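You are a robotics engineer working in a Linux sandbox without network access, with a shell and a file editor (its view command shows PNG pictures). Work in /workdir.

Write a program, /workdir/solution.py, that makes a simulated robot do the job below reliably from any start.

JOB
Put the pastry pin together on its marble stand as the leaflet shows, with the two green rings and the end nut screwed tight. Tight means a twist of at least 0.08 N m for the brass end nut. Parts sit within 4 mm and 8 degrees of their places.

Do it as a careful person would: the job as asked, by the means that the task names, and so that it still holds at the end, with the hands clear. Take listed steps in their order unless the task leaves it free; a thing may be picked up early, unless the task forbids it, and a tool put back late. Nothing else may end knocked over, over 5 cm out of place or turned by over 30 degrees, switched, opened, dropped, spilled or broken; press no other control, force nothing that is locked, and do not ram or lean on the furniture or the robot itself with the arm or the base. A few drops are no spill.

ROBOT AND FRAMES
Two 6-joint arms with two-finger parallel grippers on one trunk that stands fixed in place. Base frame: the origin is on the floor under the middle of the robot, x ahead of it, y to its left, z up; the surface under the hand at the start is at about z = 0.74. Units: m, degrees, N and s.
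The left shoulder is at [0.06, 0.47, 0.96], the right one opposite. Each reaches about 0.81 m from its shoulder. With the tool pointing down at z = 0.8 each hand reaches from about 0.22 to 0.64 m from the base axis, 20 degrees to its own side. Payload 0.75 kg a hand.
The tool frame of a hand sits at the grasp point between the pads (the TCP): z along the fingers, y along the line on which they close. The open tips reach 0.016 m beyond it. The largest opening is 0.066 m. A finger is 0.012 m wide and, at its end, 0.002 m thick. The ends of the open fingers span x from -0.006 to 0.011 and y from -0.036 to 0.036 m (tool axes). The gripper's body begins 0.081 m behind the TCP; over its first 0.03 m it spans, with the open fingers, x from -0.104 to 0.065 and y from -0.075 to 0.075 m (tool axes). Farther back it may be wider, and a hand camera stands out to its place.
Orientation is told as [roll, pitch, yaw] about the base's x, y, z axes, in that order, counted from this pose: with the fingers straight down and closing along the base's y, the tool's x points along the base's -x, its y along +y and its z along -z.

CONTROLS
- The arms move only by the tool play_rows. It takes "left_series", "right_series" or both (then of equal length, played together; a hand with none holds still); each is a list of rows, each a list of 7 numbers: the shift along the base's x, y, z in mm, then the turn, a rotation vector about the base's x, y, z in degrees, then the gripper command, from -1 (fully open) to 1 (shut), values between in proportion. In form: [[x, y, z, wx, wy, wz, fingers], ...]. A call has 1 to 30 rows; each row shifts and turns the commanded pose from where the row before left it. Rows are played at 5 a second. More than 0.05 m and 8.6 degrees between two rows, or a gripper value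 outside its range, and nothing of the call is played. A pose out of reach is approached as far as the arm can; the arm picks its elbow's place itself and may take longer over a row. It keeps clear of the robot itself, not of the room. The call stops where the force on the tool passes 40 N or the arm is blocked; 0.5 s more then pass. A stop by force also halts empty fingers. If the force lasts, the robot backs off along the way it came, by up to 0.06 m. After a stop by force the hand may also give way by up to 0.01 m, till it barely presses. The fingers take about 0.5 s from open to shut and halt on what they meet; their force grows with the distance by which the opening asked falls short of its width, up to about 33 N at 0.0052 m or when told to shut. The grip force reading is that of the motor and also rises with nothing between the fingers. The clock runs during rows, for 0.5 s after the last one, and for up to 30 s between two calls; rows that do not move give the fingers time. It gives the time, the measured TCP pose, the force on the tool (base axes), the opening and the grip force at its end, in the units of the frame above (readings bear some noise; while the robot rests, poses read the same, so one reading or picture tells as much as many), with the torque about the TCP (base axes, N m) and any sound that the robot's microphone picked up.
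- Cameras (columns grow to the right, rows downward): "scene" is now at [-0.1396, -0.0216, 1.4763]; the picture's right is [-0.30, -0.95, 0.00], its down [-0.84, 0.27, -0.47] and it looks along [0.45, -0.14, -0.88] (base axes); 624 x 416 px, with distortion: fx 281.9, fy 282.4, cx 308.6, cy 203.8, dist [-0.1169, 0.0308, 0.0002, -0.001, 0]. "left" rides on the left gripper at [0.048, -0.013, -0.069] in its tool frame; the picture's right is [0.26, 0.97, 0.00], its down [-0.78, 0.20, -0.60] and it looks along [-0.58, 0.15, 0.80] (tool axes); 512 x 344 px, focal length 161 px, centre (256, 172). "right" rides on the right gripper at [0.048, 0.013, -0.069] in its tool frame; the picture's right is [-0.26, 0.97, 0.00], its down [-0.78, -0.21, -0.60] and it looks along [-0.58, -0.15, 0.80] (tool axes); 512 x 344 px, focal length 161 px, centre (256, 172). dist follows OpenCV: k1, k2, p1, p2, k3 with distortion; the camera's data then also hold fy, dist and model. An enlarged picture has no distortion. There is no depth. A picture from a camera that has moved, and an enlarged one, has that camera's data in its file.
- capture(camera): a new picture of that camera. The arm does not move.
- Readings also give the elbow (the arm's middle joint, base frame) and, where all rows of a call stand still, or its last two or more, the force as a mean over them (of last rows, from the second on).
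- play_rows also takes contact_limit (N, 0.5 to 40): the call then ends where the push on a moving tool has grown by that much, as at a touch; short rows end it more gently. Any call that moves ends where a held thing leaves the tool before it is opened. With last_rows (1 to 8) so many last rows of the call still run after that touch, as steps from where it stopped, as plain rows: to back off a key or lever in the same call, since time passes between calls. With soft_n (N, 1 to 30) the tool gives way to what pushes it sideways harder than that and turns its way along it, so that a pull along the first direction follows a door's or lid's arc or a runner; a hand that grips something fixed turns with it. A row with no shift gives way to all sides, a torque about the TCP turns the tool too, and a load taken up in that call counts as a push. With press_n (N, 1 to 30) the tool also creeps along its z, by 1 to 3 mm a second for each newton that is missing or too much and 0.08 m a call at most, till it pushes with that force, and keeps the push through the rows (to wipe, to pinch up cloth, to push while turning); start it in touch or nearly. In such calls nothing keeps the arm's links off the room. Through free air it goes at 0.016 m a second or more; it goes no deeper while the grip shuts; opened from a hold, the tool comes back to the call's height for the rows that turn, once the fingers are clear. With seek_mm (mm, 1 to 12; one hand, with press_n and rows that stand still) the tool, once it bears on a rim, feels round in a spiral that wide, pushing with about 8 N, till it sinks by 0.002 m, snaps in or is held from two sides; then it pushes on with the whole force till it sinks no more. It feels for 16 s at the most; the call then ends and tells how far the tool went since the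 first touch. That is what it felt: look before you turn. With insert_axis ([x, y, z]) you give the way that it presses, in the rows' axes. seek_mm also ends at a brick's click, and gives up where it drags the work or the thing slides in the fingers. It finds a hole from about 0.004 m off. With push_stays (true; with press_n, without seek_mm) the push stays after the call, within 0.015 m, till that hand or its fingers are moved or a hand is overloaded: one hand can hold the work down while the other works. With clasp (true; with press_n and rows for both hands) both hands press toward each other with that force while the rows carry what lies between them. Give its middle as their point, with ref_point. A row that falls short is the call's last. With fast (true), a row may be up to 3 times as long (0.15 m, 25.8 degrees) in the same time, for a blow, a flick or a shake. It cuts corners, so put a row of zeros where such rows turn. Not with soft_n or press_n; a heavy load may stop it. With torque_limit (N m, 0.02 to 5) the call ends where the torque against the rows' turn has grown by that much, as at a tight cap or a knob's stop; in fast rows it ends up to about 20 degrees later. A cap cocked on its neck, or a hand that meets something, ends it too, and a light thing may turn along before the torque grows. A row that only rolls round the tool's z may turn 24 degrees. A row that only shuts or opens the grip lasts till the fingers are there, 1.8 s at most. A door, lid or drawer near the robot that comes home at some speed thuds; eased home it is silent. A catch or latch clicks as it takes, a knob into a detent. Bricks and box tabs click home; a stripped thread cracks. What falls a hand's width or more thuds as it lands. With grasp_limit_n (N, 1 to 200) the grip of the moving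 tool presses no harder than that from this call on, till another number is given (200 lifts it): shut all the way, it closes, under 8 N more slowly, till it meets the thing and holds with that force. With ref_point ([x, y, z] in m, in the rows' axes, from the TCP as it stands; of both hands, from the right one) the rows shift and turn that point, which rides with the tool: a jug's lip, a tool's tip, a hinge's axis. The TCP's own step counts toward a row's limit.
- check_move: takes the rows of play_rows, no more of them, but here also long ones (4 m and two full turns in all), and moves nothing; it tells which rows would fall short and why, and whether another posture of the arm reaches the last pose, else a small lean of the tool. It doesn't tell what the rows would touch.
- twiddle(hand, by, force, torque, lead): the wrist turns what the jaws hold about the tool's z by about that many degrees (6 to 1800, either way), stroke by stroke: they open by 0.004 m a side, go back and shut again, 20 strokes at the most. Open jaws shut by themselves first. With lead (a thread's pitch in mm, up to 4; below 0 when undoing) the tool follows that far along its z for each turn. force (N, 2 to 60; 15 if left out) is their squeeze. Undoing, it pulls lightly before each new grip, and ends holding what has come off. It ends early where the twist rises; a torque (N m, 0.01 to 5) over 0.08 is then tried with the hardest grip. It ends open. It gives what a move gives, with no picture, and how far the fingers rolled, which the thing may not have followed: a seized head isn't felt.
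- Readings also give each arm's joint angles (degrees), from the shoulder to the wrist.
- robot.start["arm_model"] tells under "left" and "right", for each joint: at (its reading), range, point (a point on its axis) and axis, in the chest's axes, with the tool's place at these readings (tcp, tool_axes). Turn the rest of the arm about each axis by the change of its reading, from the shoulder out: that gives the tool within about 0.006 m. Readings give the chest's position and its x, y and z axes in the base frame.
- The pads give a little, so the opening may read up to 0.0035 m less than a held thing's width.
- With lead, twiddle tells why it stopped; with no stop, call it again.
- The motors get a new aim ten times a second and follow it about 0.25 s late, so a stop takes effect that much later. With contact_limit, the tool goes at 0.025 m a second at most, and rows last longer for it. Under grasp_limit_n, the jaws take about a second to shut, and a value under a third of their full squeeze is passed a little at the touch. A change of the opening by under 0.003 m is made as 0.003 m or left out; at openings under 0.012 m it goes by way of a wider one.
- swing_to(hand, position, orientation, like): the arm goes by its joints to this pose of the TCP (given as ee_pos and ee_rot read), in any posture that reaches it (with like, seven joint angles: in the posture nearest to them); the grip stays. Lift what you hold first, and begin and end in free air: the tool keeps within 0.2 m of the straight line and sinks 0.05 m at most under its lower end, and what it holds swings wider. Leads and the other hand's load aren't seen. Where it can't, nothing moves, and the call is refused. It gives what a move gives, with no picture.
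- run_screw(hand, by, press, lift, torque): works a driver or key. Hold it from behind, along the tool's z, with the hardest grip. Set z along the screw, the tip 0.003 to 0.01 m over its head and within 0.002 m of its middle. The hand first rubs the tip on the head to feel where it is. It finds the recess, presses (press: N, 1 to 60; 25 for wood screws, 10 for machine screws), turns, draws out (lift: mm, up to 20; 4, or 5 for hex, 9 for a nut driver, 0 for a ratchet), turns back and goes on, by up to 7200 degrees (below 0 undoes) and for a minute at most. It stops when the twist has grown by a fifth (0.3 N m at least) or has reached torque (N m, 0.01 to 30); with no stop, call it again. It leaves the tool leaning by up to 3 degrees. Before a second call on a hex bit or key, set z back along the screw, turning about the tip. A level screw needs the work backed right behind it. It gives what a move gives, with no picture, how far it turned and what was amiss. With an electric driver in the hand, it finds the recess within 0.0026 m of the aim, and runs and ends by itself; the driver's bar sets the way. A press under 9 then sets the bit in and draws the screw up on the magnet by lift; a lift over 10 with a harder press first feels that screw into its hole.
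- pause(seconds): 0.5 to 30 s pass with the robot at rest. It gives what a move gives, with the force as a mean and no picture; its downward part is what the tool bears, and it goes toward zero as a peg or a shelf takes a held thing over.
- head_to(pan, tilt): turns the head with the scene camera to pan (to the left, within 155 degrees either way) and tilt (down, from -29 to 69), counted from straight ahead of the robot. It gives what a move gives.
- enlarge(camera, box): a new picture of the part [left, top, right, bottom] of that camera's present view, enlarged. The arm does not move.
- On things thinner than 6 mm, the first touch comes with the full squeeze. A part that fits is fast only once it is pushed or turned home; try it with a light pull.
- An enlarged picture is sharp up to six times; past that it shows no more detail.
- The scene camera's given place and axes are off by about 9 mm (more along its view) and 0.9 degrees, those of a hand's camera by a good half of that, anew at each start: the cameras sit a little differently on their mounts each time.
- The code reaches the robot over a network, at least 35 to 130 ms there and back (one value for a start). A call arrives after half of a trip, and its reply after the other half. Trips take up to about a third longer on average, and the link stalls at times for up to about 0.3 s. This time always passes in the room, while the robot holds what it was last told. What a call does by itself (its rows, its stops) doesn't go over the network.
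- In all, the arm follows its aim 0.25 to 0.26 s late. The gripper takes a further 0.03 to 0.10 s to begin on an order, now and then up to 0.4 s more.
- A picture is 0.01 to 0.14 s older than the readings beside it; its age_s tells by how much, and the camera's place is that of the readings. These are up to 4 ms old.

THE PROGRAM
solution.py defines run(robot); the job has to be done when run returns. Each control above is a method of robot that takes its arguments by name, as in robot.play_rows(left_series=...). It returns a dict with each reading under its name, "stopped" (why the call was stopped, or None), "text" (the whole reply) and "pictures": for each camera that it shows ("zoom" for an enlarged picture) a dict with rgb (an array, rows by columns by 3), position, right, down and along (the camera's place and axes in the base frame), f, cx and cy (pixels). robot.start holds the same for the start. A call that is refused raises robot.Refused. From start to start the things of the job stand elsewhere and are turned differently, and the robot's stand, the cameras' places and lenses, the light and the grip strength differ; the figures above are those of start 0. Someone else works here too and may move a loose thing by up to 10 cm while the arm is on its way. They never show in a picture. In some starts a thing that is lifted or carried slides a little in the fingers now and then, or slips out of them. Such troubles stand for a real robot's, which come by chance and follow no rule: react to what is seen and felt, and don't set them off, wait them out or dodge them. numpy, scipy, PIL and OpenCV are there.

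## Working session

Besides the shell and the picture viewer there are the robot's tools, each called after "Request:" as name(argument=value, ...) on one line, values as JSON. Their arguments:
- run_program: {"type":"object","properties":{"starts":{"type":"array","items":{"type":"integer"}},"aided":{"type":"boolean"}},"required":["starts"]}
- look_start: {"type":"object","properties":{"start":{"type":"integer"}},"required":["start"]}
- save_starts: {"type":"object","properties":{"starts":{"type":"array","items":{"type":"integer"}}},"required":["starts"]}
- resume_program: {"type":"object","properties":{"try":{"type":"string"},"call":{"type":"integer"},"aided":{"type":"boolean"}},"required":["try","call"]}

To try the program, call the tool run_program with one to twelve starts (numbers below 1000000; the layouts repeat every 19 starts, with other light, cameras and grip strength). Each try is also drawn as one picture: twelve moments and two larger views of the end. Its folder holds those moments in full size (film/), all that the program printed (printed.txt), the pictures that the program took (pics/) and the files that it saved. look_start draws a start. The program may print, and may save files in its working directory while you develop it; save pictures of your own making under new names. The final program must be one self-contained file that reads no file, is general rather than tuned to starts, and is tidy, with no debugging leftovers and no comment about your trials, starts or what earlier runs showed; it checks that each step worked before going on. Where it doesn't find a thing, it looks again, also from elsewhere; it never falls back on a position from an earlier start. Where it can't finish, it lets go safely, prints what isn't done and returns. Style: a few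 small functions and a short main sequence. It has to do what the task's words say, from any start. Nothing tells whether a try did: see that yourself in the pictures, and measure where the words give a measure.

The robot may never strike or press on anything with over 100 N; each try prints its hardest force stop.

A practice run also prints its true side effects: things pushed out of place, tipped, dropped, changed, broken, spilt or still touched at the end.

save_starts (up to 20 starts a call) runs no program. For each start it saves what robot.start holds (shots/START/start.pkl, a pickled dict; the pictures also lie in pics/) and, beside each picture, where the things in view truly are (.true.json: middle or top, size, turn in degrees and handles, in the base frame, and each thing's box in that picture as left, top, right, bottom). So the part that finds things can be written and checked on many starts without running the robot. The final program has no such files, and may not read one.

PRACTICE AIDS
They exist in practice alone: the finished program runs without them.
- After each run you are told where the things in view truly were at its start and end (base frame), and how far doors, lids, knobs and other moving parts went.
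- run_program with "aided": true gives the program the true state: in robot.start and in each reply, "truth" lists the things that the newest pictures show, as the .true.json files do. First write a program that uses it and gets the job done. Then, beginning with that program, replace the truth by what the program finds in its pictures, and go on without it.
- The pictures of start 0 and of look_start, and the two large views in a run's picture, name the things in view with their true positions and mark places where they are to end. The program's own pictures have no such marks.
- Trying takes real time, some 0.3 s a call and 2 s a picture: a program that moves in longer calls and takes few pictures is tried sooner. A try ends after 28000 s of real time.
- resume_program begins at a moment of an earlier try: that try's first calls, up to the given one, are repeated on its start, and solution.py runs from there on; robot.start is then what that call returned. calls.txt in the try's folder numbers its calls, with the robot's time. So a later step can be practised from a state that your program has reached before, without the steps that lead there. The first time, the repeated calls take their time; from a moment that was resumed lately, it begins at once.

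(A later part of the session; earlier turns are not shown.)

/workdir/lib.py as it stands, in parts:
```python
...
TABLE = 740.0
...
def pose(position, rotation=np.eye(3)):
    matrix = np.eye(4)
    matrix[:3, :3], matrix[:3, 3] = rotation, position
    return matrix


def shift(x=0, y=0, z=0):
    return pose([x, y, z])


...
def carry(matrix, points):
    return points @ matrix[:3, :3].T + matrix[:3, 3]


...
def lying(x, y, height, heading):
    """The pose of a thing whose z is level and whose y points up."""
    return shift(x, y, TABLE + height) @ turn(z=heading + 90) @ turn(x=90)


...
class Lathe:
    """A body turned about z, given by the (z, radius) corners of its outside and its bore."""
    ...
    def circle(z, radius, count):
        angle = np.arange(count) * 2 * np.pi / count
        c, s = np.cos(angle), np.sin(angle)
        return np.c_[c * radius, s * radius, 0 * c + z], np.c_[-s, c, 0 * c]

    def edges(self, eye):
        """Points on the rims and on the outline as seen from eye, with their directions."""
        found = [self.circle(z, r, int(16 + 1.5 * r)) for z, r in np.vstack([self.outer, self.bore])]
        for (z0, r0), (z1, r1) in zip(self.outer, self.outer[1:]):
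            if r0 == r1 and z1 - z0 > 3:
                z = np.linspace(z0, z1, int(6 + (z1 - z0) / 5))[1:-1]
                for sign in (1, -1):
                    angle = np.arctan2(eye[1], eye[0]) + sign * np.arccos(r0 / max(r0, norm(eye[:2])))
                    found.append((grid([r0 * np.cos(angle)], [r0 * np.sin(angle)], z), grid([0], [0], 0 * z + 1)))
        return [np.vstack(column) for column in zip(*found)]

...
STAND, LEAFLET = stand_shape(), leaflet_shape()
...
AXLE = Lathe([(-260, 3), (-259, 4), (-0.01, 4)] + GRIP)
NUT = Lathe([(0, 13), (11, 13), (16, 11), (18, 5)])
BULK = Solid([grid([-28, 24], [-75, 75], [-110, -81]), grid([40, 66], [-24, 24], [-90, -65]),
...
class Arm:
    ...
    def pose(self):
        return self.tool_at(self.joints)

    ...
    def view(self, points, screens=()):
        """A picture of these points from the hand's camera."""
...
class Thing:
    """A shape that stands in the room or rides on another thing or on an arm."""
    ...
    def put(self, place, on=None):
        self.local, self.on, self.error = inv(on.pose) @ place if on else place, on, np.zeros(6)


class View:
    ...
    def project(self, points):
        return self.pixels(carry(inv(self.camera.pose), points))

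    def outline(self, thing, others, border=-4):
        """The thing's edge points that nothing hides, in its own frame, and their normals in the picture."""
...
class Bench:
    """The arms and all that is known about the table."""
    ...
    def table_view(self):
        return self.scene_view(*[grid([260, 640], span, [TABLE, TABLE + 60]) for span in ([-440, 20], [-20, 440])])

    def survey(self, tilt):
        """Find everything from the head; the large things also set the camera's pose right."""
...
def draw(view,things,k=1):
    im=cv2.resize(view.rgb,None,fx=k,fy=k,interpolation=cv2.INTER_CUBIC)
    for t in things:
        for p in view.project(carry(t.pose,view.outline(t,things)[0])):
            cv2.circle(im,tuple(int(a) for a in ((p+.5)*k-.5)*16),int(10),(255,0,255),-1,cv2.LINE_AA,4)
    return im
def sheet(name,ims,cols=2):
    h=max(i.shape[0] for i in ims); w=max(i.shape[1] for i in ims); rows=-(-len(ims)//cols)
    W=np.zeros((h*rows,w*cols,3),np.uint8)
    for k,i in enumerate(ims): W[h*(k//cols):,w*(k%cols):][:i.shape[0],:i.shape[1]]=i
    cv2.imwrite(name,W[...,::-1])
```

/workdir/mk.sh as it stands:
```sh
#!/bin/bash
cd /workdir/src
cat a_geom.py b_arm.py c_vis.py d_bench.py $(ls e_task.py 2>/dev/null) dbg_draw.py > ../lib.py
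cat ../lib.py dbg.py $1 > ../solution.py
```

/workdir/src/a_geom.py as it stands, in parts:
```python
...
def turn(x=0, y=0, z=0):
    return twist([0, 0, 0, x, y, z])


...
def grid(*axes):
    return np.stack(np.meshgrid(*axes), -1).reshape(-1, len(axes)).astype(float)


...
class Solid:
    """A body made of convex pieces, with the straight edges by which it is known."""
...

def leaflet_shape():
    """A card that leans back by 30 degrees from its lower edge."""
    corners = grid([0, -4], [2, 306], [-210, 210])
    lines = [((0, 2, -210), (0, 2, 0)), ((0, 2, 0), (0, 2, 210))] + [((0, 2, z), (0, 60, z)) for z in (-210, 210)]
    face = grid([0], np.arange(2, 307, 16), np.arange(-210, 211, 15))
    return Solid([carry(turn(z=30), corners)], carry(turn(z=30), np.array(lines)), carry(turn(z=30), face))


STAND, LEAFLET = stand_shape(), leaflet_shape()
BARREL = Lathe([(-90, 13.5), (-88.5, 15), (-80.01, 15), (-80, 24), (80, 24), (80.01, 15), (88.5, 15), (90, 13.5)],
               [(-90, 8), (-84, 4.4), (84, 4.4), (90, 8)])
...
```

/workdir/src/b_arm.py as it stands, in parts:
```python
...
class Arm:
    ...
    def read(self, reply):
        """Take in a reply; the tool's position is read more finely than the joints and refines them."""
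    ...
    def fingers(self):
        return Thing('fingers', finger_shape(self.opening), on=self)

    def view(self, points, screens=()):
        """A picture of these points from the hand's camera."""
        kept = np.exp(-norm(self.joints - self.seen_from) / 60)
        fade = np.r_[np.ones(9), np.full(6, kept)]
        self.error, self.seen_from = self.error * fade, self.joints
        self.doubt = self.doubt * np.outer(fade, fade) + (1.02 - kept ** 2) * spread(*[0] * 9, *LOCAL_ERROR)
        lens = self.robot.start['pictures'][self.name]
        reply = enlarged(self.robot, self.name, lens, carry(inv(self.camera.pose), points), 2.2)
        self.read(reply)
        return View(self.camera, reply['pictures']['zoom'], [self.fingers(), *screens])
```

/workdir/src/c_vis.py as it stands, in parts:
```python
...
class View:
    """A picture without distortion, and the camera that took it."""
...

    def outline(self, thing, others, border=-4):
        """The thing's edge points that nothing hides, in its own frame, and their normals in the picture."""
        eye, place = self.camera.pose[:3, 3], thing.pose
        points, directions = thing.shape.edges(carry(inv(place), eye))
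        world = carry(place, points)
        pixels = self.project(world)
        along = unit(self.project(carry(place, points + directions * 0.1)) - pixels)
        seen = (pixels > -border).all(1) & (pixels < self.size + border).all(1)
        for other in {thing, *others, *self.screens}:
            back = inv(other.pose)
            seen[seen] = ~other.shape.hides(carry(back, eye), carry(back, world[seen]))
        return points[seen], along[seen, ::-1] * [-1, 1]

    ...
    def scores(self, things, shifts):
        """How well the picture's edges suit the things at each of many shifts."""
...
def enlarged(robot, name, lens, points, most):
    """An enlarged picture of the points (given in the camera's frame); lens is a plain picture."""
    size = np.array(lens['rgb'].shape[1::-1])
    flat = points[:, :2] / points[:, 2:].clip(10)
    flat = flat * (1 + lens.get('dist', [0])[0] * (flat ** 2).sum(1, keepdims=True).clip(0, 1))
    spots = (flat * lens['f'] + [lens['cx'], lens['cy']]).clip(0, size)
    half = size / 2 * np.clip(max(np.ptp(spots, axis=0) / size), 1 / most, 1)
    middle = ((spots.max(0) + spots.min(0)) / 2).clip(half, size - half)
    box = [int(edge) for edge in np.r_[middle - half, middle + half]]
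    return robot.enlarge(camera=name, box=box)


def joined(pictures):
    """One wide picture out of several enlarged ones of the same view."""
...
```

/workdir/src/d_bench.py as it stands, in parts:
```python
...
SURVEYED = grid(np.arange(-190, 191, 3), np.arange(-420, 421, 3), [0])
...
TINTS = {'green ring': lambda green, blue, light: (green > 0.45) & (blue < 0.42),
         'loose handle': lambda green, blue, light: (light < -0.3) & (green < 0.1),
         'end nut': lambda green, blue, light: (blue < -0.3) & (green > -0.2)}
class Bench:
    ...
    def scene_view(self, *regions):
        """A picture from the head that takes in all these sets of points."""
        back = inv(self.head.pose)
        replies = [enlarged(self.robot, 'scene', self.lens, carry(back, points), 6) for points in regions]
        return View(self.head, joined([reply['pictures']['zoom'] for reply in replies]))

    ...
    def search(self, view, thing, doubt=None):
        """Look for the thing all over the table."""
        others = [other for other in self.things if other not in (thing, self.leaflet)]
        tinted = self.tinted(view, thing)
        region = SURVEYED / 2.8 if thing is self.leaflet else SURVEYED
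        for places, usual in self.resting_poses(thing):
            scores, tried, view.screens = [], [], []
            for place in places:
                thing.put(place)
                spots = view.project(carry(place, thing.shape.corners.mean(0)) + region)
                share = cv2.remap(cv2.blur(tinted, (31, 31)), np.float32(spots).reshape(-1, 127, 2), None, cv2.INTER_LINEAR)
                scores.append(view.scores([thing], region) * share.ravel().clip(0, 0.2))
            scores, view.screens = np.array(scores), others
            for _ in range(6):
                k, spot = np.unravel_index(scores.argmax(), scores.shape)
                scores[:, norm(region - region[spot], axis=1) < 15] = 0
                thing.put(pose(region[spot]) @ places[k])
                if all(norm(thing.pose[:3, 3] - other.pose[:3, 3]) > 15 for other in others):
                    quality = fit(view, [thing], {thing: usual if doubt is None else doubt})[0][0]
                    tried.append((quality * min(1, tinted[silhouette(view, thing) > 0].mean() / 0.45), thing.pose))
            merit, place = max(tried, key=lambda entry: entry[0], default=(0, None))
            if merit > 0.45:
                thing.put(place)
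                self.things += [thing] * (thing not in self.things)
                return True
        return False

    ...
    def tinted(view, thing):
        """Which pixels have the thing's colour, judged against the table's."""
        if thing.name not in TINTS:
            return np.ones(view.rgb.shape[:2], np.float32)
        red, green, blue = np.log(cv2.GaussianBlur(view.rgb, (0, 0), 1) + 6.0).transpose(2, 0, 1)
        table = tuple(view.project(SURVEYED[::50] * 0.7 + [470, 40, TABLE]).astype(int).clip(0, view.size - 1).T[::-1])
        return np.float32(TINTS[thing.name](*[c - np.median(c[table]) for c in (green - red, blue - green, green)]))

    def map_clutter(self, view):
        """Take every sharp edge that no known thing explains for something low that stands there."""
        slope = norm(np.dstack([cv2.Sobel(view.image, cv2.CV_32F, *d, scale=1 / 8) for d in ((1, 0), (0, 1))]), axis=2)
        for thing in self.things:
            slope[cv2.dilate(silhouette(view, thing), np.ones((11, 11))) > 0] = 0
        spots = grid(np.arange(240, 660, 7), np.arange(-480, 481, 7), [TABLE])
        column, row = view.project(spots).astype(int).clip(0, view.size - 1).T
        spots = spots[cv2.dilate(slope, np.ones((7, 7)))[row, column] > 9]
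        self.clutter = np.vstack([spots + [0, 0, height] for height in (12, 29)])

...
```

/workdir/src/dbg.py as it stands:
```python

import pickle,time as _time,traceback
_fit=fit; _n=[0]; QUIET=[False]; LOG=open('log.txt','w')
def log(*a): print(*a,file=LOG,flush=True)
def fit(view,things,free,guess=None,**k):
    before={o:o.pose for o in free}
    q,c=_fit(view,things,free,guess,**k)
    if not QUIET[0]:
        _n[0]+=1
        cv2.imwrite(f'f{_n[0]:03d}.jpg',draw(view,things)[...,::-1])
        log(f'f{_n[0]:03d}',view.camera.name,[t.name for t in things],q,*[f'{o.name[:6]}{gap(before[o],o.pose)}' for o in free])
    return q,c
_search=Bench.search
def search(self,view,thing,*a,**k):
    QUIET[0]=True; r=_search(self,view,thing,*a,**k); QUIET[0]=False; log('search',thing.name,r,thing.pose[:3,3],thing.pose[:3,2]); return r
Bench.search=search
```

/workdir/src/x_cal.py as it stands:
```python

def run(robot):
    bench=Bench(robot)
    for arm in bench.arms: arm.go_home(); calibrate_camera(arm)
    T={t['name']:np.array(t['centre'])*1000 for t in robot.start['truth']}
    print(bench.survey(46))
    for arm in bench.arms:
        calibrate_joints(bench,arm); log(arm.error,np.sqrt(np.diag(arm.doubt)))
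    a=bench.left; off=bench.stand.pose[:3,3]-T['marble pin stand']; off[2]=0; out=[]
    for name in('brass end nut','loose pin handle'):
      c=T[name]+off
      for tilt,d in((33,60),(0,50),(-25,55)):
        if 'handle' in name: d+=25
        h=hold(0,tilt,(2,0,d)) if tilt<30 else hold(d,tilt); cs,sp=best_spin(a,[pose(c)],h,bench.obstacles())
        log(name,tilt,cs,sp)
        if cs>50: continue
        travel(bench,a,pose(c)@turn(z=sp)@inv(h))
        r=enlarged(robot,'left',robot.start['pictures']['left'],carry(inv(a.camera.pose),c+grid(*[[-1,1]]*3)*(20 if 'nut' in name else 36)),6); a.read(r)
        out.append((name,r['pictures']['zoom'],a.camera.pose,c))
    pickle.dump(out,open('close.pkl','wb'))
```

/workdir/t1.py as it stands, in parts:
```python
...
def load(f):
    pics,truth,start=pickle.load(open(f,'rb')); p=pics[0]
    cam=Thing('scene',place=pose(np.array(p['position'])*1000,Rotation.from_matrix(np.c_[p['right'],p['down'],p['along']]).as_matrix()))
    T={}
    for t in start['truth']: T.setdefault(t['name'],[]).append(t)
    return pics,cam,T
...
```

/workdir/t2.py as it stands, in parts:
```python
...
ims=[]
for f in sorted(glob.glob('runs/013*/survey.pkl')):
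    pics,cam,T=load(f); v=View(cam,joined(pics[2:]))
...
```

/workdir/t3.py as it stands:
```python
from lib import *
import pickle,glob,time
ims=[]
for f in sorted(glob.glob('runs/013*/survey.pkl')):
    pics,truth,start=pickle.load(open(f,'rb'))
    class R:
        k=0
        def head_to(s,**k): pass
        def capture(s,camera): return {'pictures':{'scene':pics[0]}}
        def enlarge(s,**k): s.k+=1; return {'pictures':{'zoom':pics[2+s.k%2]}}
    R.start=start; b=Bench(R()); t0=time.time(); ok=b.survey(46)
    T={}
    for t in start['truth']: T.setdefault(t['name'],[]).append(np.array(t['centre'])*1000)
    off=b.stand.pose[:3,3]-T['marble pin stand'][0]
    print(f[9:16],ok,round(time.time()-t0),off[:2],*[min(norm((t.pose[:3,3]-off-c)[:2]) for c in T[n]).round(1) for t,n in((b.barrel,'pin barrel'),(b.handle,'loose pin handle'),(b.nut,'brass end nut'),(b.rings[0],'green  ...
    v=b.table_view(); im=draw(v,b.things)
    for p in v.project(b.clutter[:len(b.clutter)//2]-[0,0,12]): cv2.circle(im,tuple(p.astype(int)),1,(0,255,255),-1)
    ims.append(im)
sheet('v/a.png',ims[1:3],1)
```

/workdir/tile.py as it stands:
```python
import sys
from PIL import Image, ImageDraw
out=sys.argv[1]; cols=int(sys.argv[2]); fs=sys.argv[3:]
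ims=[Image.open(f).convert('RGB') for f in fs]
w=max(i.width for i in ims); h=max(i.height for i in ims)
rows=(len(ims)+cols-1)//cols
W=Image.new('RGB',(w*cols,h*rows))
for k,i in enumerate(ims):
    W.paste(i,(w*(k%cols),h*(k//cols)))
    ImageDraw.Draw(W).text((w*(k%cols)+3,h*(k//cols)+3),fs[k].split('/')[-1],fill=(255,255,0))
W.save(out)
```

View /workdir/start0/pics/000_scene.png

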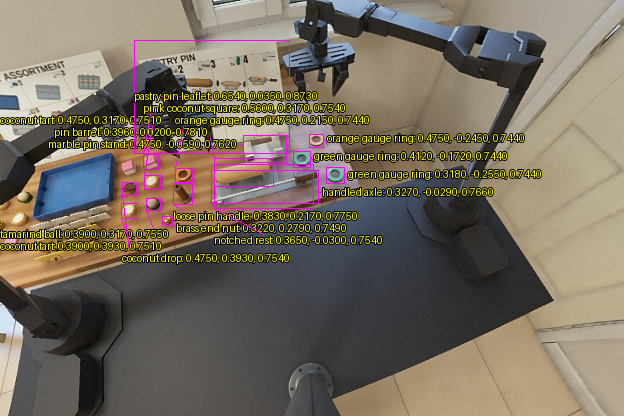

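```bash
cd /workdir && ls runs runs/014_start6 runs/014_start6/pics v | head -150; cat runs/014_start6/log.txt; cat runs/014_start6/calls.txt; cat shots/0/pics/*scene.true.json | head -c 5000
```

```text
runs:
002_start10
003_start0
004_start0
005_start0
006_start0
007_start10
008_start12
008_start7
009_start0
010_start0
011_start0
012_start0
013_start12
013_start13
013_start17
013_start2
013_start3
013_start6
013_start8
014_start6

runs/014_start6:
calls.txt
f001.jpg
f002.jpg
f003.jpg
film
film.png
log.txt
pics
printed.txt
solution.py

runs/014_start6/pics:
000_left.json
000_left.png
000_right.json
000_right.png
000_scene.json
000_scene.png
003_left.json
003_left.png
007_right.json
007_right.png
009_scene.json
009_scene.png
010_zoom.json
010_zoom.png
011_zoom.json
011_zoom.png
015_zoom.json
015_zoom.png

v:
a.png
b.png
sc0.png
sc1.png
sc2.png
sc3.png
f001 left ['fingers'] [0.9] left[ 0.85  5.08 -0.33 -0.36 -0.03  0.26]
f002 right ['fingers'] [0.87] right[-3.09  1.55  0.51  0.17  0.07  0.04]
search stand True [507.17 -54.87 737.67] [-0.02  1.    0.  ]
search barrel True [401.62  -6.48 780.99] [-0.1  1.   0. ]
search axle True [ 348.37 -157.94  765.99] [ 0.1 -1.  -0. ]
f003 scene ['stand', 'barrel', 'axle'] [0.84 0.86 0.86] scene[-3.47  2.88 -3.79 -0.39 -0.35  0.12] stand[ 1.46 -0.87  0.    0.   -0.    0.29] barrel[ 0.56 -0.86 -0.01  0.    0.    0.4 ] axle[ 1.45 -1.16  0.01  0.01  0.    0.38]
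search loose handle True [513.65  75.13 740.  ] [ 0. -0.  1.]
search end nut True [429.93 143.85 740.  ] [-0. -0.  1.]
search green ring True [ 513.91 -188.01  744.48] [ 0. -0.  1.]
search green ring True [ 373.66 -295.31  744.49] [ 0. -0.  1.]
search leaflet False [ 550.35 -206.27  739.99] [ 0.44  0.9  -0.  ]
1 1.8 s swing_to
2 3.0 s play_rows
3 3.2 s capture
4 5.0 s swing_to
5 6.2 s play_rows
6 6.3 s capture
7 7.6 s head_to
8 7.7 s capture
9 7.9 s enlarge
10 8.0 s enlarge
11 24.6 s play_rows
12 25.4 s play_rows
13 25.6 s enlarge
{"time_s": 0.0, "things": [{"name": "marble pin stand", "centre": [0.475, -0.059, 0.762], "size": [0.13, 0.072, 0.043], "yaw": -92.0, "tilt": 0, "foot_top_z": [0.74, 0.783], "box": [243, 135, 286, 162]}, {"name": "pin barrel", "centre": [0.396, 0.02, 0.781], "size": [0.048, 0.048, 0.18], "yaw": 179.0, "tilt": 90, "foot_top_z": [0.757, 0.805], "box": [214, 158, 273, 186]}, {"name": "green gauge ring", "centre": [0.412, -0.172, 0.744], "size": [0.056, 0.056, 0.009], "yaw": -97.0, "tilt": 0, "foot_top_z": [0.74, 0.749], "box": [293, 151, 310, 167]}, {"name": "green gauge ring", "centre": [0.318, -0.255, 0.744], "size": [0.056, 0.056, 0.009], "yaw": 119.0, "tilt": 0, "foot_top_z": [0.74, 0.749], "box": [326, 167, 344, 183]}, {"name": "handled axle", "centre": [0.327, -0.029, 0.766], "size": [0.038, 0.038, 0.33], "yaw": 85.0, "tilt": 90, "foot_top_z": [0.747, 0.785], "box": [211, 170, 318, 203]}, {"name": "loose pin handle", "centre": [0.383, 0.217, 0.775], "size": [0.038, 0.038, 0.07], "yaw": -93.0, "tilt": 0, "foot_top_z": [0.74, 0.81], "box": [173, 183, 192, 204]}, {"name": "brass end nut", "centre": [0.322, 0.279, 0.749], "size": [0.027, 0.026, 0.018], "yaw": 49.0, "tilt": 0, "foot_top_z": [0.74, 0.758], "box": [162, 216, 172, 225]}, {"name": "notched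 rest", "centre": [0.365, -0.03, 0.754], "size": [0.3, 0.108, 0.028], "yaw": -91.0, "tilt": 0, "foot_top_z": [0.74, 0.768], "box": [214, 164, 313, 208]}, {"name": "orange gauge ring", "centre": [0.475, 0.215, 0.744], "size": [0.052, 0.052, 0.009], "yaw": -90.0, "tilt": 0, "foot_top_z": [0.74, 0.749], "box": [175, 168, 192, 182]}, {"name": "tamarind ball", "centre": [0.39, 0.317, 0.755], "size": [0.04, 0.039, 0.03], "yaw": -97.0, "tilt": 0, "foot_top_z": [0.74, 0.77], "box": [146, 198, 160, 210]}, {"name": "orange gauge ring", "centre": [0.475, -0.245, 0.744], "size": [0.052, 0.052, 0.009], "yaw": -90.0, "tilt": 0, "foot_top_z": [0.74, 0.749], "box": [309, 134, 323, 147]}, {"name": "coconut tart", "centre": [0.475, 0.317, 0.751], "size": [0.044, 0.044, 0.022], "yaw": -90.0, "tilt": 0, "foot_top_z": [0.74, 0.762], "box": [144, 175, 160, 189]}, {"name": "pastry pin leaflet", "centre": [0.654, 0.035, 0.873], "size": [0.42, 0.193, 0.265], "yaw": -97.0, "tilt": 0, "foot_top_z": [0.74, 1.005], "box": [134, 40, 289, 153]}, {"name": "coconut tart", "centre": [0.39, 0.393, 0.751], "size": [0.044, 0.044, 0.022], "yaw": -97.0, "tilt": 0, "foot_top_z": [0.74, 0.762], "box": [121, 203, 137, 218]}, {"name": "pink coconut square", "centre": [0.56, 0.317, 0.754], "size": [0.035, 0.035, 0.028], "yaw": -83.0, "tilt": 0, "foot_top_z": [0.74, 0.767], "box": [143, 154, 158, 169]}, {"name": "coconut drop", "centre": [0.475, 0.393, 0.754], "size": [0.042, 0.041, 0.028], "yaw": -90.0, "tilt": 0, "foot_top_z": [0.74, 0.768], "box": [122, 182, 136, 195]}]}
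```

```bash
cd /workdir && python3 - <<'E'
import re
s=open('src/b_arm.py').read()
s=s.replace('''        reply = enlarged(self.robot, self.name, lens, carry(inv(self.camera.pose), points), 2.2)
        self.read(reply)
        return View(self.camera, reply['pictures']['zoom'], [self.fingers(), *screens])''','''        picture = enlarged(self.robot, self.name, lens, carry(inv(self.camera.pose), points), 2.2)
        return View(self.camera, picture, [self.fingers(), *screens])''')
open('src/b_arm.py','w').write(s)
s=open('src/c_vis.py').read()
s=s.replace("return robot.enlarge(camera=name, box=box)","return robot.enlarge(camera=name, box=box)['pictures']['zoom']")
open('src/c_vis.py','w').write(s)
s=open('src/d_bench.py').read()
s=s.replace('''        replies = [enlarged(self.robot, 'scene', self.lens, carry(back, points), 6) for points in regions]
        return View(self.head, joined([reply['pictures']['zoom'] for reply in replies]))''','''        return View(self.head, joined([enlarged(self.robot, 'scene', self.lens, carry(back, points), 6) for points in regions]))''')
open('src/d_bench.py','w').write(s)
s=open('src/x_cal.py').read()
s=s.replace(",6); a.read(r)",",6)").replace("r['pictures']['zoom']","r")
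s=s.replace("    a=bench.left; off","    print(list(robot.capture(camera='left').keys()))\n    T={t['name']:np.array(t['centre'])*1000 for t in robot.capture(camera='scene')['truth']}\n    a=bench.left; off")
open('src/x_cal.py','w').write(s)
E
./mk.sh x_cal.py
```

```text
(no output)
```

Request:
run_program(starts=[0], aided=true)

```text
start 0: the program ran to its end; ended at 132 s after 50 calls; force stops 0; side effects: none; picture: runs/015_start0/film.png
truly, at the start (base frame, m): marble pin stand middle [0.475, -0.059, 0.762], turned -92.0 degrees; pin barrel middle [0.396, 0.02, 0.781], turned 179.0 degrees; green gauge ring middle [0.412, -0.172, 0.744], turned -97.0 degrees; green gauge ring middle [0.318, -0.255, 0.744], turned 119.0 degrees; handled axle middle [0.327, -0.029, 0.766], turned 85.0 degrees; loose pin handle middle [0.383, 0.217, 0.775], turned -93.0 degrees; brass end nut middle [0.322, 0.279, 0.749], turned 49.0 degrees; notched rest middle [0.365, -0.03, 0.754], turned -91.0 degrees; orange gauge ring middle [0.475, 0.215, 0.744], turned -90.0 degrees; tamarind ball middle [0.39, 0.317, 0.755], turned -97.0 degrees; orange gauge ring middle [0.475, -0.245, 0.744], turned -90.0 degrees; coconut tart middle [0.475, 0.317, 0.751], turned -90.0 degrees; pastry pin leaflet middle [0.654, 0.035, 0.873], turned -97.0 degrees; coconut tart middle [0.39, 0.393, 0.751], turned -97.0 degrees; pink coconut square middle [0.56, 0.317, 0.754], turned -83.0 degrees; coconut drop middle [0.475, 0.393, 0.754], turned -90.0 degrees
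truly, at the end (base frame, m): marble pin stand middle [0.475, -0.059, 0.762], turned -92.0 degrees; pin barrel middle [0.396, 0.02, 0.781], turned 179.0 degrees; green gauge ring middle [0.412, -0.172, 0.744], turned -97.0 degrees; green gauge ring middle [0.318, -0.255, 0.744], turned 119.0 degrees; handled axle middle [0.327, -0.029, 0.766], turned 85.0 degrees; loose pin handle middle [0.383, 0.217, 0.775], turned -93.0 degrees; brass end nut middle [0.322, 0.279, 0.749], turned 49.0 degrees; tamarind ball middle [0.39, 0.317, 0.755], turned -97.0 degrees; orange gauge ring middle [0.475, 0.215, 0.744], turned -90.0 degrees; coconut tart middle [0.475, 0.317, 0.751], turned -90.0 degrees; coconut tart middle [0.39, 0.393, 0.751], turned -97.0 degrees; coconut drop middle [0.475, 0.393, 0.754], turned -90.0 degrees; pink coconut square middle [0.56, 0.317, 0.754], turned -83.0 degrees; pink coconut square middle [0.56, 0.393, 0.754], turned -83.0 degrees; notched rest middle [0.365, -0.03, 0.754], turned -91.0 degrees; short divider middle [0.36, 0.575, 0.759], turned -90.0 degrees
True
['stopped', 'text', 'taken', 'truth', 'pictures']
```

```bash
cd /workdir && cat runs/015_start0/log.txt && python3 - <<'E'
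import pickle,cv2,numpy as np
from lib import *
o=pickle.load(open('runs/015_start0/close.pkl','rb'))
sheet('v/a.png',[p['rgb'] for n,p,c,x in o],3)
print([(p['f'],p['rgb'].shape) for n,p,c,x in o])
E
python3 tile.py v/b.png 4 runs/015_start0/f00[4-9].jpg runs/015_start0/f01*.jpg
```

```text
f001 left ['fingers'] [0.93] left[-2.92 -1.19 -0.24 -0.18  0.08 -0.04]
f002 right ['fingers'] [0.9] right[-8.64  1.71  5.96  0.28  0.11 -0.04]
search stand True [479.43 -62.88 723.18] [0.02 1.   0.  ]
search barrel True [400.75  16.17 781.03] [ 0.01  1.   -0.  ]
search axle True [ 332.19 -129.09  766.03] [-0. -1.  0.]
f003 scene ['stand', 'barrel', 'axle'] [0.9  0.87 0.89] scene[-4.48 -1.13 -4.84  0.17 -0.49 -0.08] stand[ 1.96  0.19  0.    0.    0.   -0.2 ] barrel[ 1.59  0.24  0.02 -0.02  0.   -0.22] axle[ 0.93  0.69  0.02 -0.02 -0.   -0.2 ]
search loose handle True [388.63 214.25 740.  ] [0. 0. 1.]
search end nut True [326.35 275.28 740.  ] [ 0. -0.  1.]
search green ring True [ 418.75 -176.63  744.49] [ 0. -0.  1.]
search green ring True [ 326.14 -259.77  744.49] [ 0. -0.  1.]
search leaflet False [521.5  -85.89 739.99] [ 0.39  0.92 -0.  ]
f004 left ['stand', 'barrel'] [0.85 0.97] left[ 2.17 -6.47 -7.06  1.84 -2.11 -2.6 ] barrel[ 0.46  0.16 -0.17  0.02 -0.    0.  ]
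f005 left ['stand', 'barrel'] [0.83 0.85] left[ 0.61  1.59 -0.86  0.66  0.54 -0.14] barrel[-0.24 -0.15 -0.57 -0.04  0.   -0.01]
f006 left ['stand', 'barrel'] [0.81 0.82] left[-1.53 -0.44  0.53 -0.39 -0.35 -0.15] barrel[ 0.13  0.14  0.29 -0.    0.    0.09]
f007 left ['stand', 'barrel'] [0.87 0.81] left[ 0.5  -0.48  0.72 -0.01 -0.27  0.05] barrel[ 0.15 -0.13  0.25 -0.02  0.   -0.  ]
[-0.07  1.22 -0.96  2.44  0.39  1.93  1.34 -8.83  4.32 -0.55  0.2  -0.2  -0.07 -0.11  0.01] [0.44 0.75 0.81 0.19 0.24 0.48 4.05 3.48 3.98 0.5  0.49 0.52 0.17 0.17 0.16]
f008 right ['stand', 'barrel'] [0.86 0.84] right[ 5.96 -2.12 -1.33 -0.73  0.62  0.7 ] barrel[-0.27 -0.07 -0.45  0.12 -0.   -0.05]
f009 right ['stand', 'barrel'] [0.83 0.9 ] right[-3.12  2.16 -0.01  1.04 -0.63  0.37] barrel[-0.05  0.23 -0.56 -0.07  0.   -0.05]
f010 right ['stand', 'barrel'] [0.87 0.82] right[ 0.27  0.73  1.15  0.04 -0.43 -0.18] barrel[-0.33 -0.45  0.78 -0.01  0.    0.1 ]
f011 right ['stand', 'barrel'] [0.87 0.85] right[ 0.6  -0.76  0.49 -0.15  0.04 -0.14] barrel[ 0.26  0.39  0.13 -0.03  0.   -0.02]
[ 0.27  0.1   0.02 -0.8   0.17  0.41  7.76 -2.46  1.   -0.46 -0.28 -0.09  0.07 -0.05  0.04] [0.32 0.47 0.43 0.19 0.12 0.36 2.61 2.36 2.54 0.54 0.52 0.52 0.18 0.17 0.16]
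brass end nut 33 0.642656143323436 170
brass end nut 0 0.6583227637648791 140
brass end nut -25 1.406875522573604 80
loose pin handle 33 0.8375518743805566 200
loose pin handle 0 0.6207612685472481 140
loose pin handle -25 1.0332003665402387 120
[(971.4, (344, 512, 3)), (660.4, (344, 512, 3)), (718.0, (344, 512, 3)), (477.3, (344, 512, 3)), (421.3, (344, 512, 3)), (385.2, (344, 512, 3))]
```

View /workdir/v/a.png

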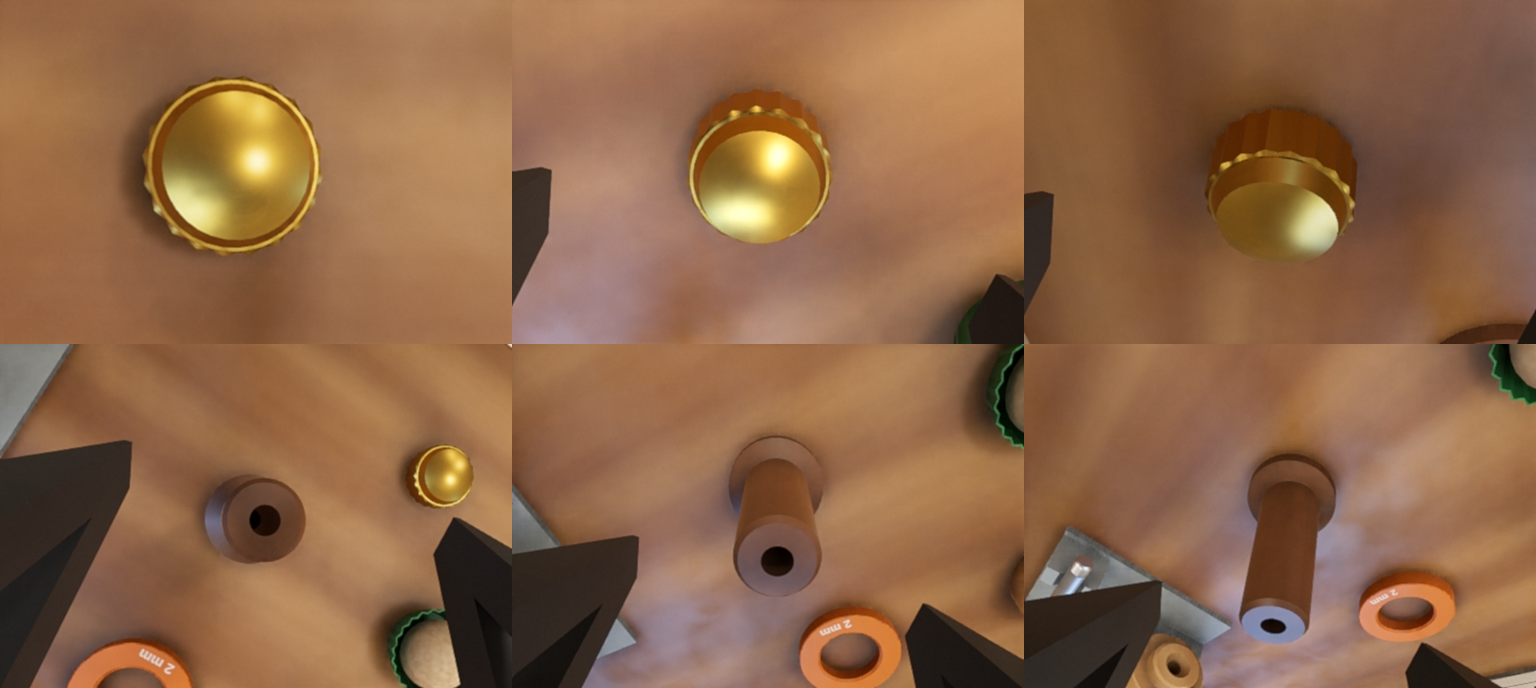

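View /workdir/v/b.png

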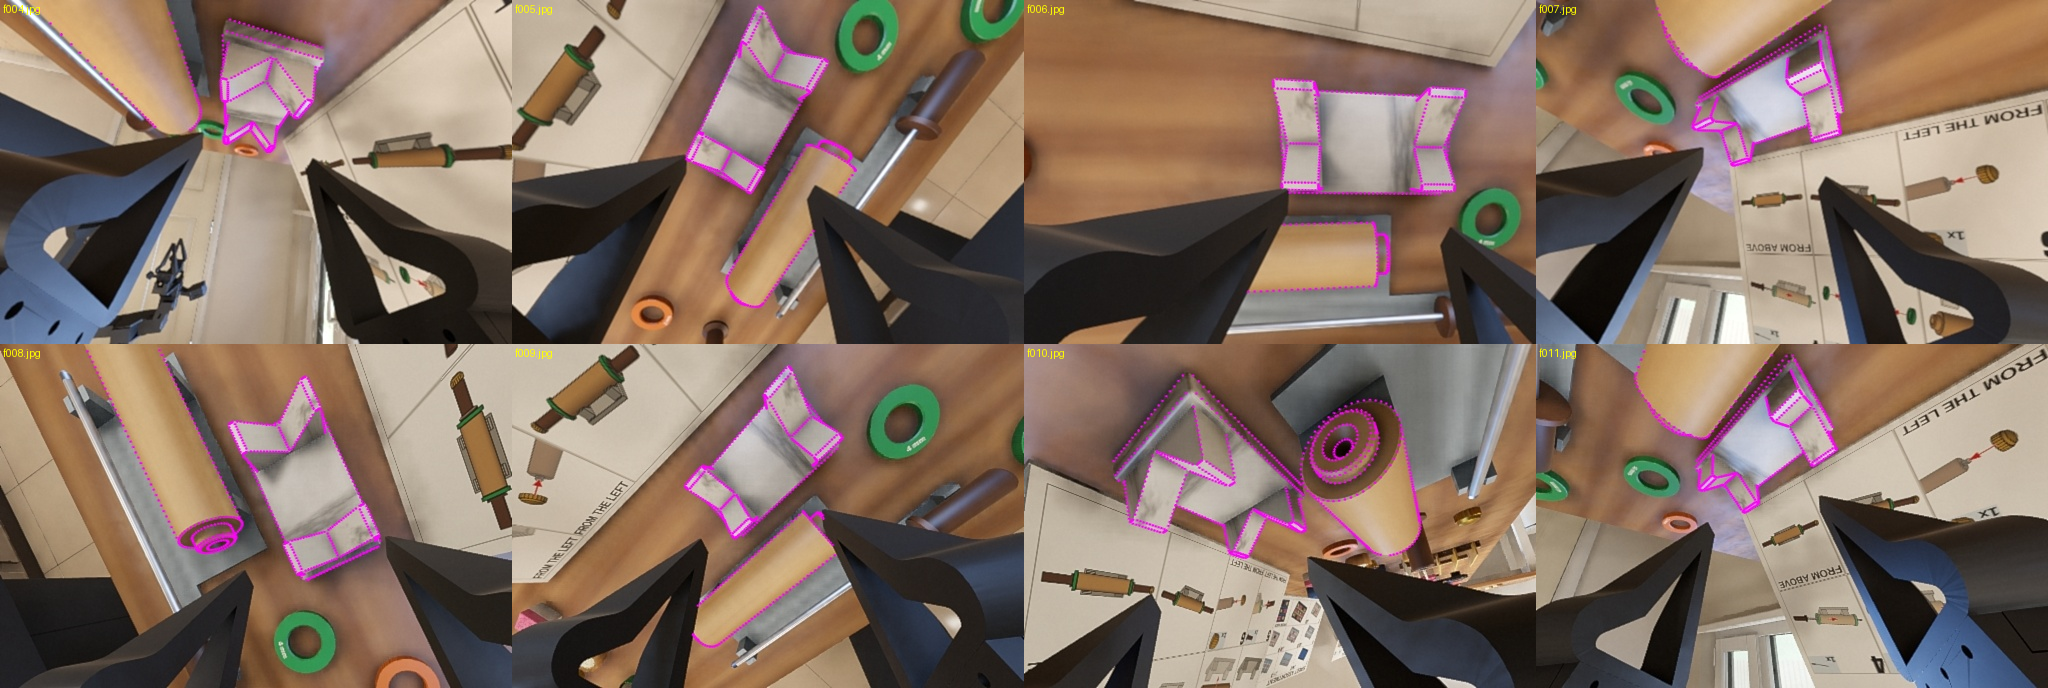

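```bash
cd /workdir && cat > t4.py <<'E'
from lib import *
import pickle
from scipy.optimize import least_squares
o=pickle.load(open('runs/015_start0/close.pkl','rb'))[:3]
views=[View(Thing('c',place=c),p) for n,p,c,x in o]
c=o[0][3].copy(); c[2]=740
# hand-picked points: (view, circle, pixel)
P={(0,3):[(163,165),(236,91),(310,165),(236,240)],(0,2):[(155,165),(235,84),(314,165),(235,247)],(0,1):[(146,165),(234,78),(319,165),(234,254)],
(1,3):[(700-512,187),(760-512,131),(819-512,187),(760-512,243)],(1,2):[(694-512,175),(760-512,116),(824-512,175)],(1,1):[(689-512,175),(760-512,108),(830-512,175)],(1,0):[(760-512,90),(725-512,100),(797-512,101)],
(2,3):[(1216-1024,220),(1278-1024,181),(1338-1024,225),(1276-1024,261)],(2,2):[(1280-1024,161),(1211-1024,195),(1348-1024,205)],(2,1):[(1280-1024,153),(1206-1024,195),(1355-1024,210)],(2,0):[(1283-1024,108),(1240-1024,119),(1330-1024,125)]}
def res(x):
    zs=[0,*x[:3]]; rs=x[3:7]; r=[]
    for (v,k),pts in P.items():
        q=views[v].project(Lathe.circle(zs[k],rs[k],1440)[0]+c+x[7+3*v:10+3*v])
        r+=[norm(q-p,axis=1).min() for p in pts]
    return np.r_[r,x[7:]/2,(x[4]-13)*5,(x[3]-x[4])*3]
s=least_squares(res,np.r_[11,12,16,13,13,12,10.5,np.zeros(9)],diff_step=None,x_scale=1)
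print(s.x,np.abs(s.fun).mean())
E
python3 t4.py
```

```text
[10.23 11.   14.28 13.5  13.38 12.33 10.99 -2.02 -2.2   0.43 -1.33 -3.08  1.55 -0.54 -1.07  3.46] 0.7506191443197846
```

```bash
cd /workdir && python3 - <<'E'
s=open('src/a_geom.py').read()
s=s.replace("NUT = Lathe([(0, 13), (11, 13), (16, 11), (18, 5)])","NUT = Lathe([(0, 13.1), (10.2, 13.1), (14.2, 10.9), (18, 0)])")
s=s.replace("for z, r in np.vstack([self.outer, self.bore])]","for z, r in np.vstack([self.outer, self.bore]) if r]")
open('src/a_geom.py','w').write(s)
E
./mk.sh x_cal.py; cat > t5.py <<'E'
from lib import *
import pickle,glob,time
f=sorted(glob.glob('runs/013*/survey.pkl'))[3]
pics,truth,start=pickle.load(open(f,'rb'))
class R:
    k=0
    def head_to(s,**k): pass
    def capture(s,camera): return {'pictures':{'scene':pics[0]}}
    def enlarge(s,**k): s.k+=1; return {'pictures':{'zoom':pics[2+s.k%2]}}
R.start=start; b=Bench(R()); print(b.survey(46))
T={t['name']:t for t in start['truth']}
off=b.stand.pose[:3,3]-np.array(T['marble pin stand']['centre'])*1000
L=T['pastry pin leaflet']; print(L, b.stand.pose[:3,3])
h=L['yaw']+180; c=np.array(L['centre'])*1000+off
b.leaflet.put(lying(c[0],c[1],0,h)@shift(x=96)); print(b.leaflet.pose)
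v=b.table_view(); im=draw(v,[b.leaflet,b.nut]); sheet('v/a.png',[im],1)
print(len(v.outline(b.leaflet,[])[0]),len(LEAFLET.points))
E
python3 t5.py
```

```text
True
{'name': 'pastry pin leaflet', 'centre': [0.623, -0.112, 0.873], 'size': [0.42, 0.193, 0.265], 'yaw': -90.0, 'tilt': 0, 'foot_top_z': [0.74, 1.005]} [469.51 -90.27 740.  ]
[[ -1.    -0.     0.   539.51]
 [  0.    -0.     1.   -98.27]
 [  0.     1.     0.   740.  ]
 [  0.     0.     0.     1.  ]]
112 112
```

View /workdir/v/a.png

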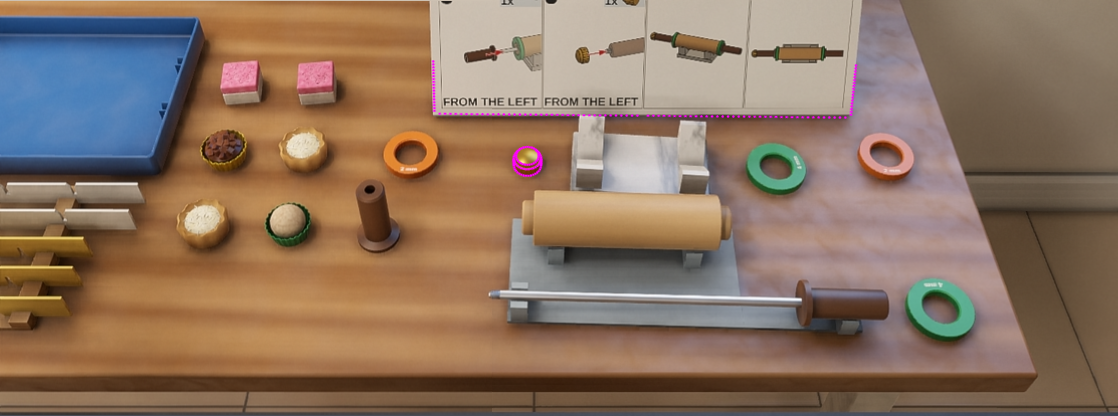

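```bash
cd /workdir && python3 - <<'E'
s=open('src/d_bench.py').read()
s=s.replace('''                share = cv2.remap(cv2.blur(tinted, (31, 31)), np.float32(spots).reshape(-1, 127, 2), None, cv2.INTER_LINEAR)
                scores.append(view.scores([thing], region) * share.ravel().clip(0, 0.2))''','''                scores.append(view.scores([thing], region) * view.sample(nearby, spots))''')
s=s.replace('''spots = view.project(carry(place, thing.shape.corners.mean(0)) + region)''','''spots = carry(place, thing.shape.corners.mean(0)) + region''')
s=s.replace('''        tinted = self.tinted(view, thing)
''','''        tinted = self.tinted(view, thing)
        nearby = cv2.blur(tinted, (25, 25)).clip(0, 0.35)
''')
s=s.replace('''        table = tuple(view.project(SURVEYED[::50] * 0.7 + [470, 40, TABLE]).astype(int).clip(0, view.size - 1).T[::-1])
        return np.float32(TINTS[thing.name](*[c - np.median(c[table]) for c in (green - red, blue - green, green)]))''','''        table = SURVEYED[::50] * 0.7 + [470, 40, TABLE]
        return np.float32(TINTS[thing.name](*[c - np.median(view.sample(c, table)) for c in (green - red, blue - green, green)]))''')
s=s.replace('''        column, row = view.project(spots).astype(int).clip(0, view.size - 1).T
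        spots = spots[cv2.dilate(slope, np.ones((7, 7)))[row, column] > 9]''','''        spots = spots[view.sample(cv2.dilate(slope, np.ones((7, 7))), spots) > 9]''')
open('src/d_bench.py','w').write(s)
s=open('src/c_vis.py').read()
s=s.replace('''    def outline(self''','''    def sample(self, image, points):
        column, row = (self.project(points) + 0.5).astype(int).clip(0, self.size - 1).T
        return image[row, column]

    def outline(self''')
open('src/c_vis.py','w').write(s)
E
./mk.sh x_cal.py; python3 t3.py
```

```text
start12 True 12 [-8.21 10.89] 1.6 1.6 1.2 0.8 0.2 81.2 781.1 766.1 -0.001 2850
start13 True 12 [17.99 -9.46] 1.2 1.0 1.5 1.3 0.4 94.1 780.9 765.9 0.001 2966
start17 True 11 [0.09 1.69] 0.7 0.9 0.4 0.4 1.1 94.6 780.9 765.9 0.001 3492
start2/ True 12 [12.51 13.73] 1.4 2.3 1.7 0.3 1.8 95.2 780.9 766.0 -0.0 3566
start3/ True 13 [ 7.13 -4.27] 0.8 3.0 2.3 4.4 2.1 94.5 780.8 765.9 0.001 3420
start6/ True 14 [-16.89   6.16] 0.8 0.9 1.5 0.8 0.3 95.5 781.0 765.9 -0.0 3556
start8/ True 13 [ 6.89 -9.6 ] 0.7 1.9 2.8 2.4 0.5 96.0 781.0 766.0 0.001 2988
```

```bash
cd /workdir && sed -i 's/ims\[1:3\]/[ims[0],ims[4]]/' t3.py && python3 t3.py >/dev/null
```

```text
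(no output)
```

View /workdir/v/a.png

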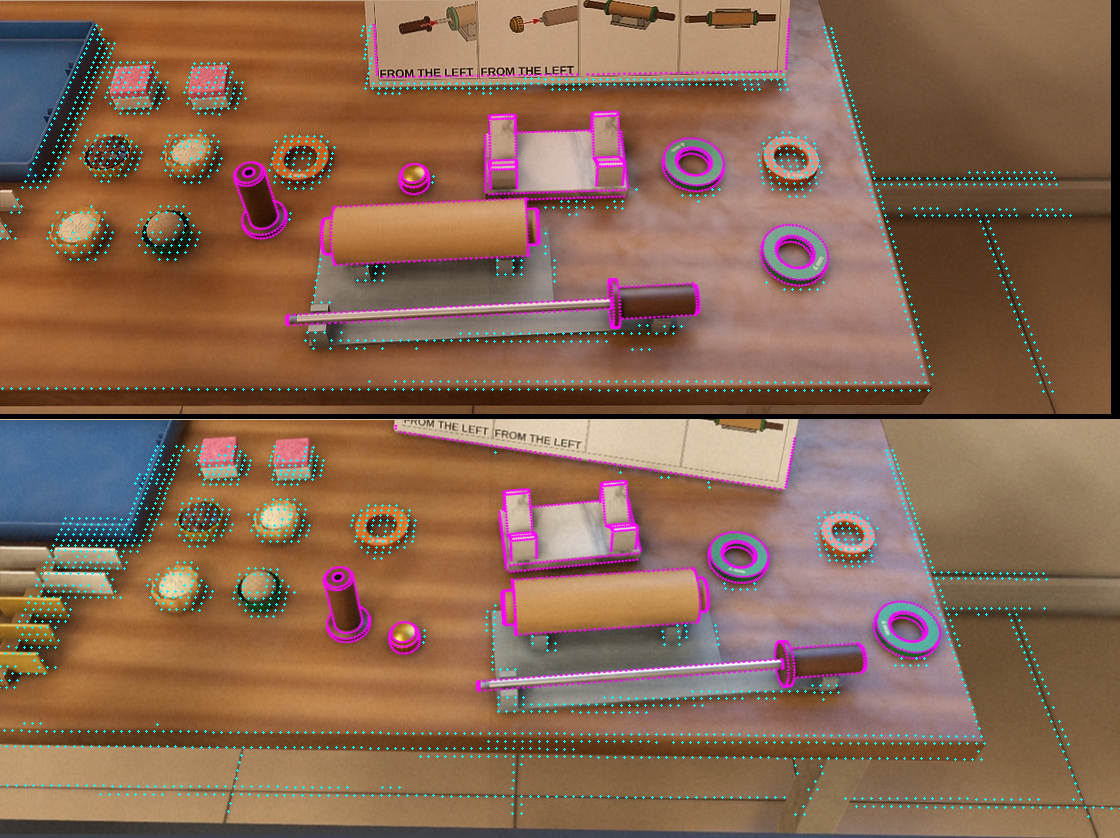

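```bash
cd /workdir && python3 - <<'E'
s=open('src/a_geom.py').read()
a=s.index('def leaflet_shape'); b=s.index('STAND, LEAFLET')
s=s[:a]+'''def leaflet_shape():
    """A card with a printed frame; it leans back by 30 degrees from its lower edge."""
    lean, lines = turn(z=30), []
    for y, z in ((2, 210), (2, -210), (14, 202), (14, -202)):
        lines += [((0, y, 0), (0, y, z)), ((0, y, z), (0, 70, z))]
    face = grid([0], np.arange(2, 307, 16), np.arange(-210, 211, 15))
    return Solid([carry(lean, grid([0, -4], [2, 306], [-210, 210]))], carry(lean, np.array(lines)), carry(lean, face))


'''+s[b:]
open('src/a_geom.py','w').write(s)
E
./mk.sh x_cal.py; python3 t3.py; python3 - <<'E'
import cv2
a=cv2.imread('/workdir/v/a.png'); cv2.imwrite('/workdir/v/b.png',cv2.resize(a[:130,340:820],None,fx=2.5,fy=2.5))
E
```

```text
start12 True 14 [-8.21 10.89] 1.6 1.6 1.2 0.8 0.2 83.6 781.1 766.1 -0.001 2826
start13 True 14 [17.99 -9.46] 1.2 1.0 1.5 1.3 0.4 94.6 780.9 765.9 0.001 2966
start17 True 14 [0.09 1.69] 0.7 0.9 0.4 0.4 1.1 94.8 780.9 765.9 0.001 3492
start2/ True 14 [12.51 13.73] 1.4 2.3 1.7 0.3 1.8 95.3 780.9 766.0 -0.0 3566
start3/ True 14 [ 7.13 -4.27] 0.8 3.0 2.3 4.4 2.1 94.6 780.8 765.9 0.001 3412
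start6/ True 14 [-16.89   6.16] 0.8 0.9 1.5 0.8 0.3 95.8 781.0 765.9 -0.0 3556
start8/ True 14 [ 6.89 -9.6 ] 0.7 1.9 2.8 2.4 0.5 98.4 781.0 766.0 0.001 2914
```

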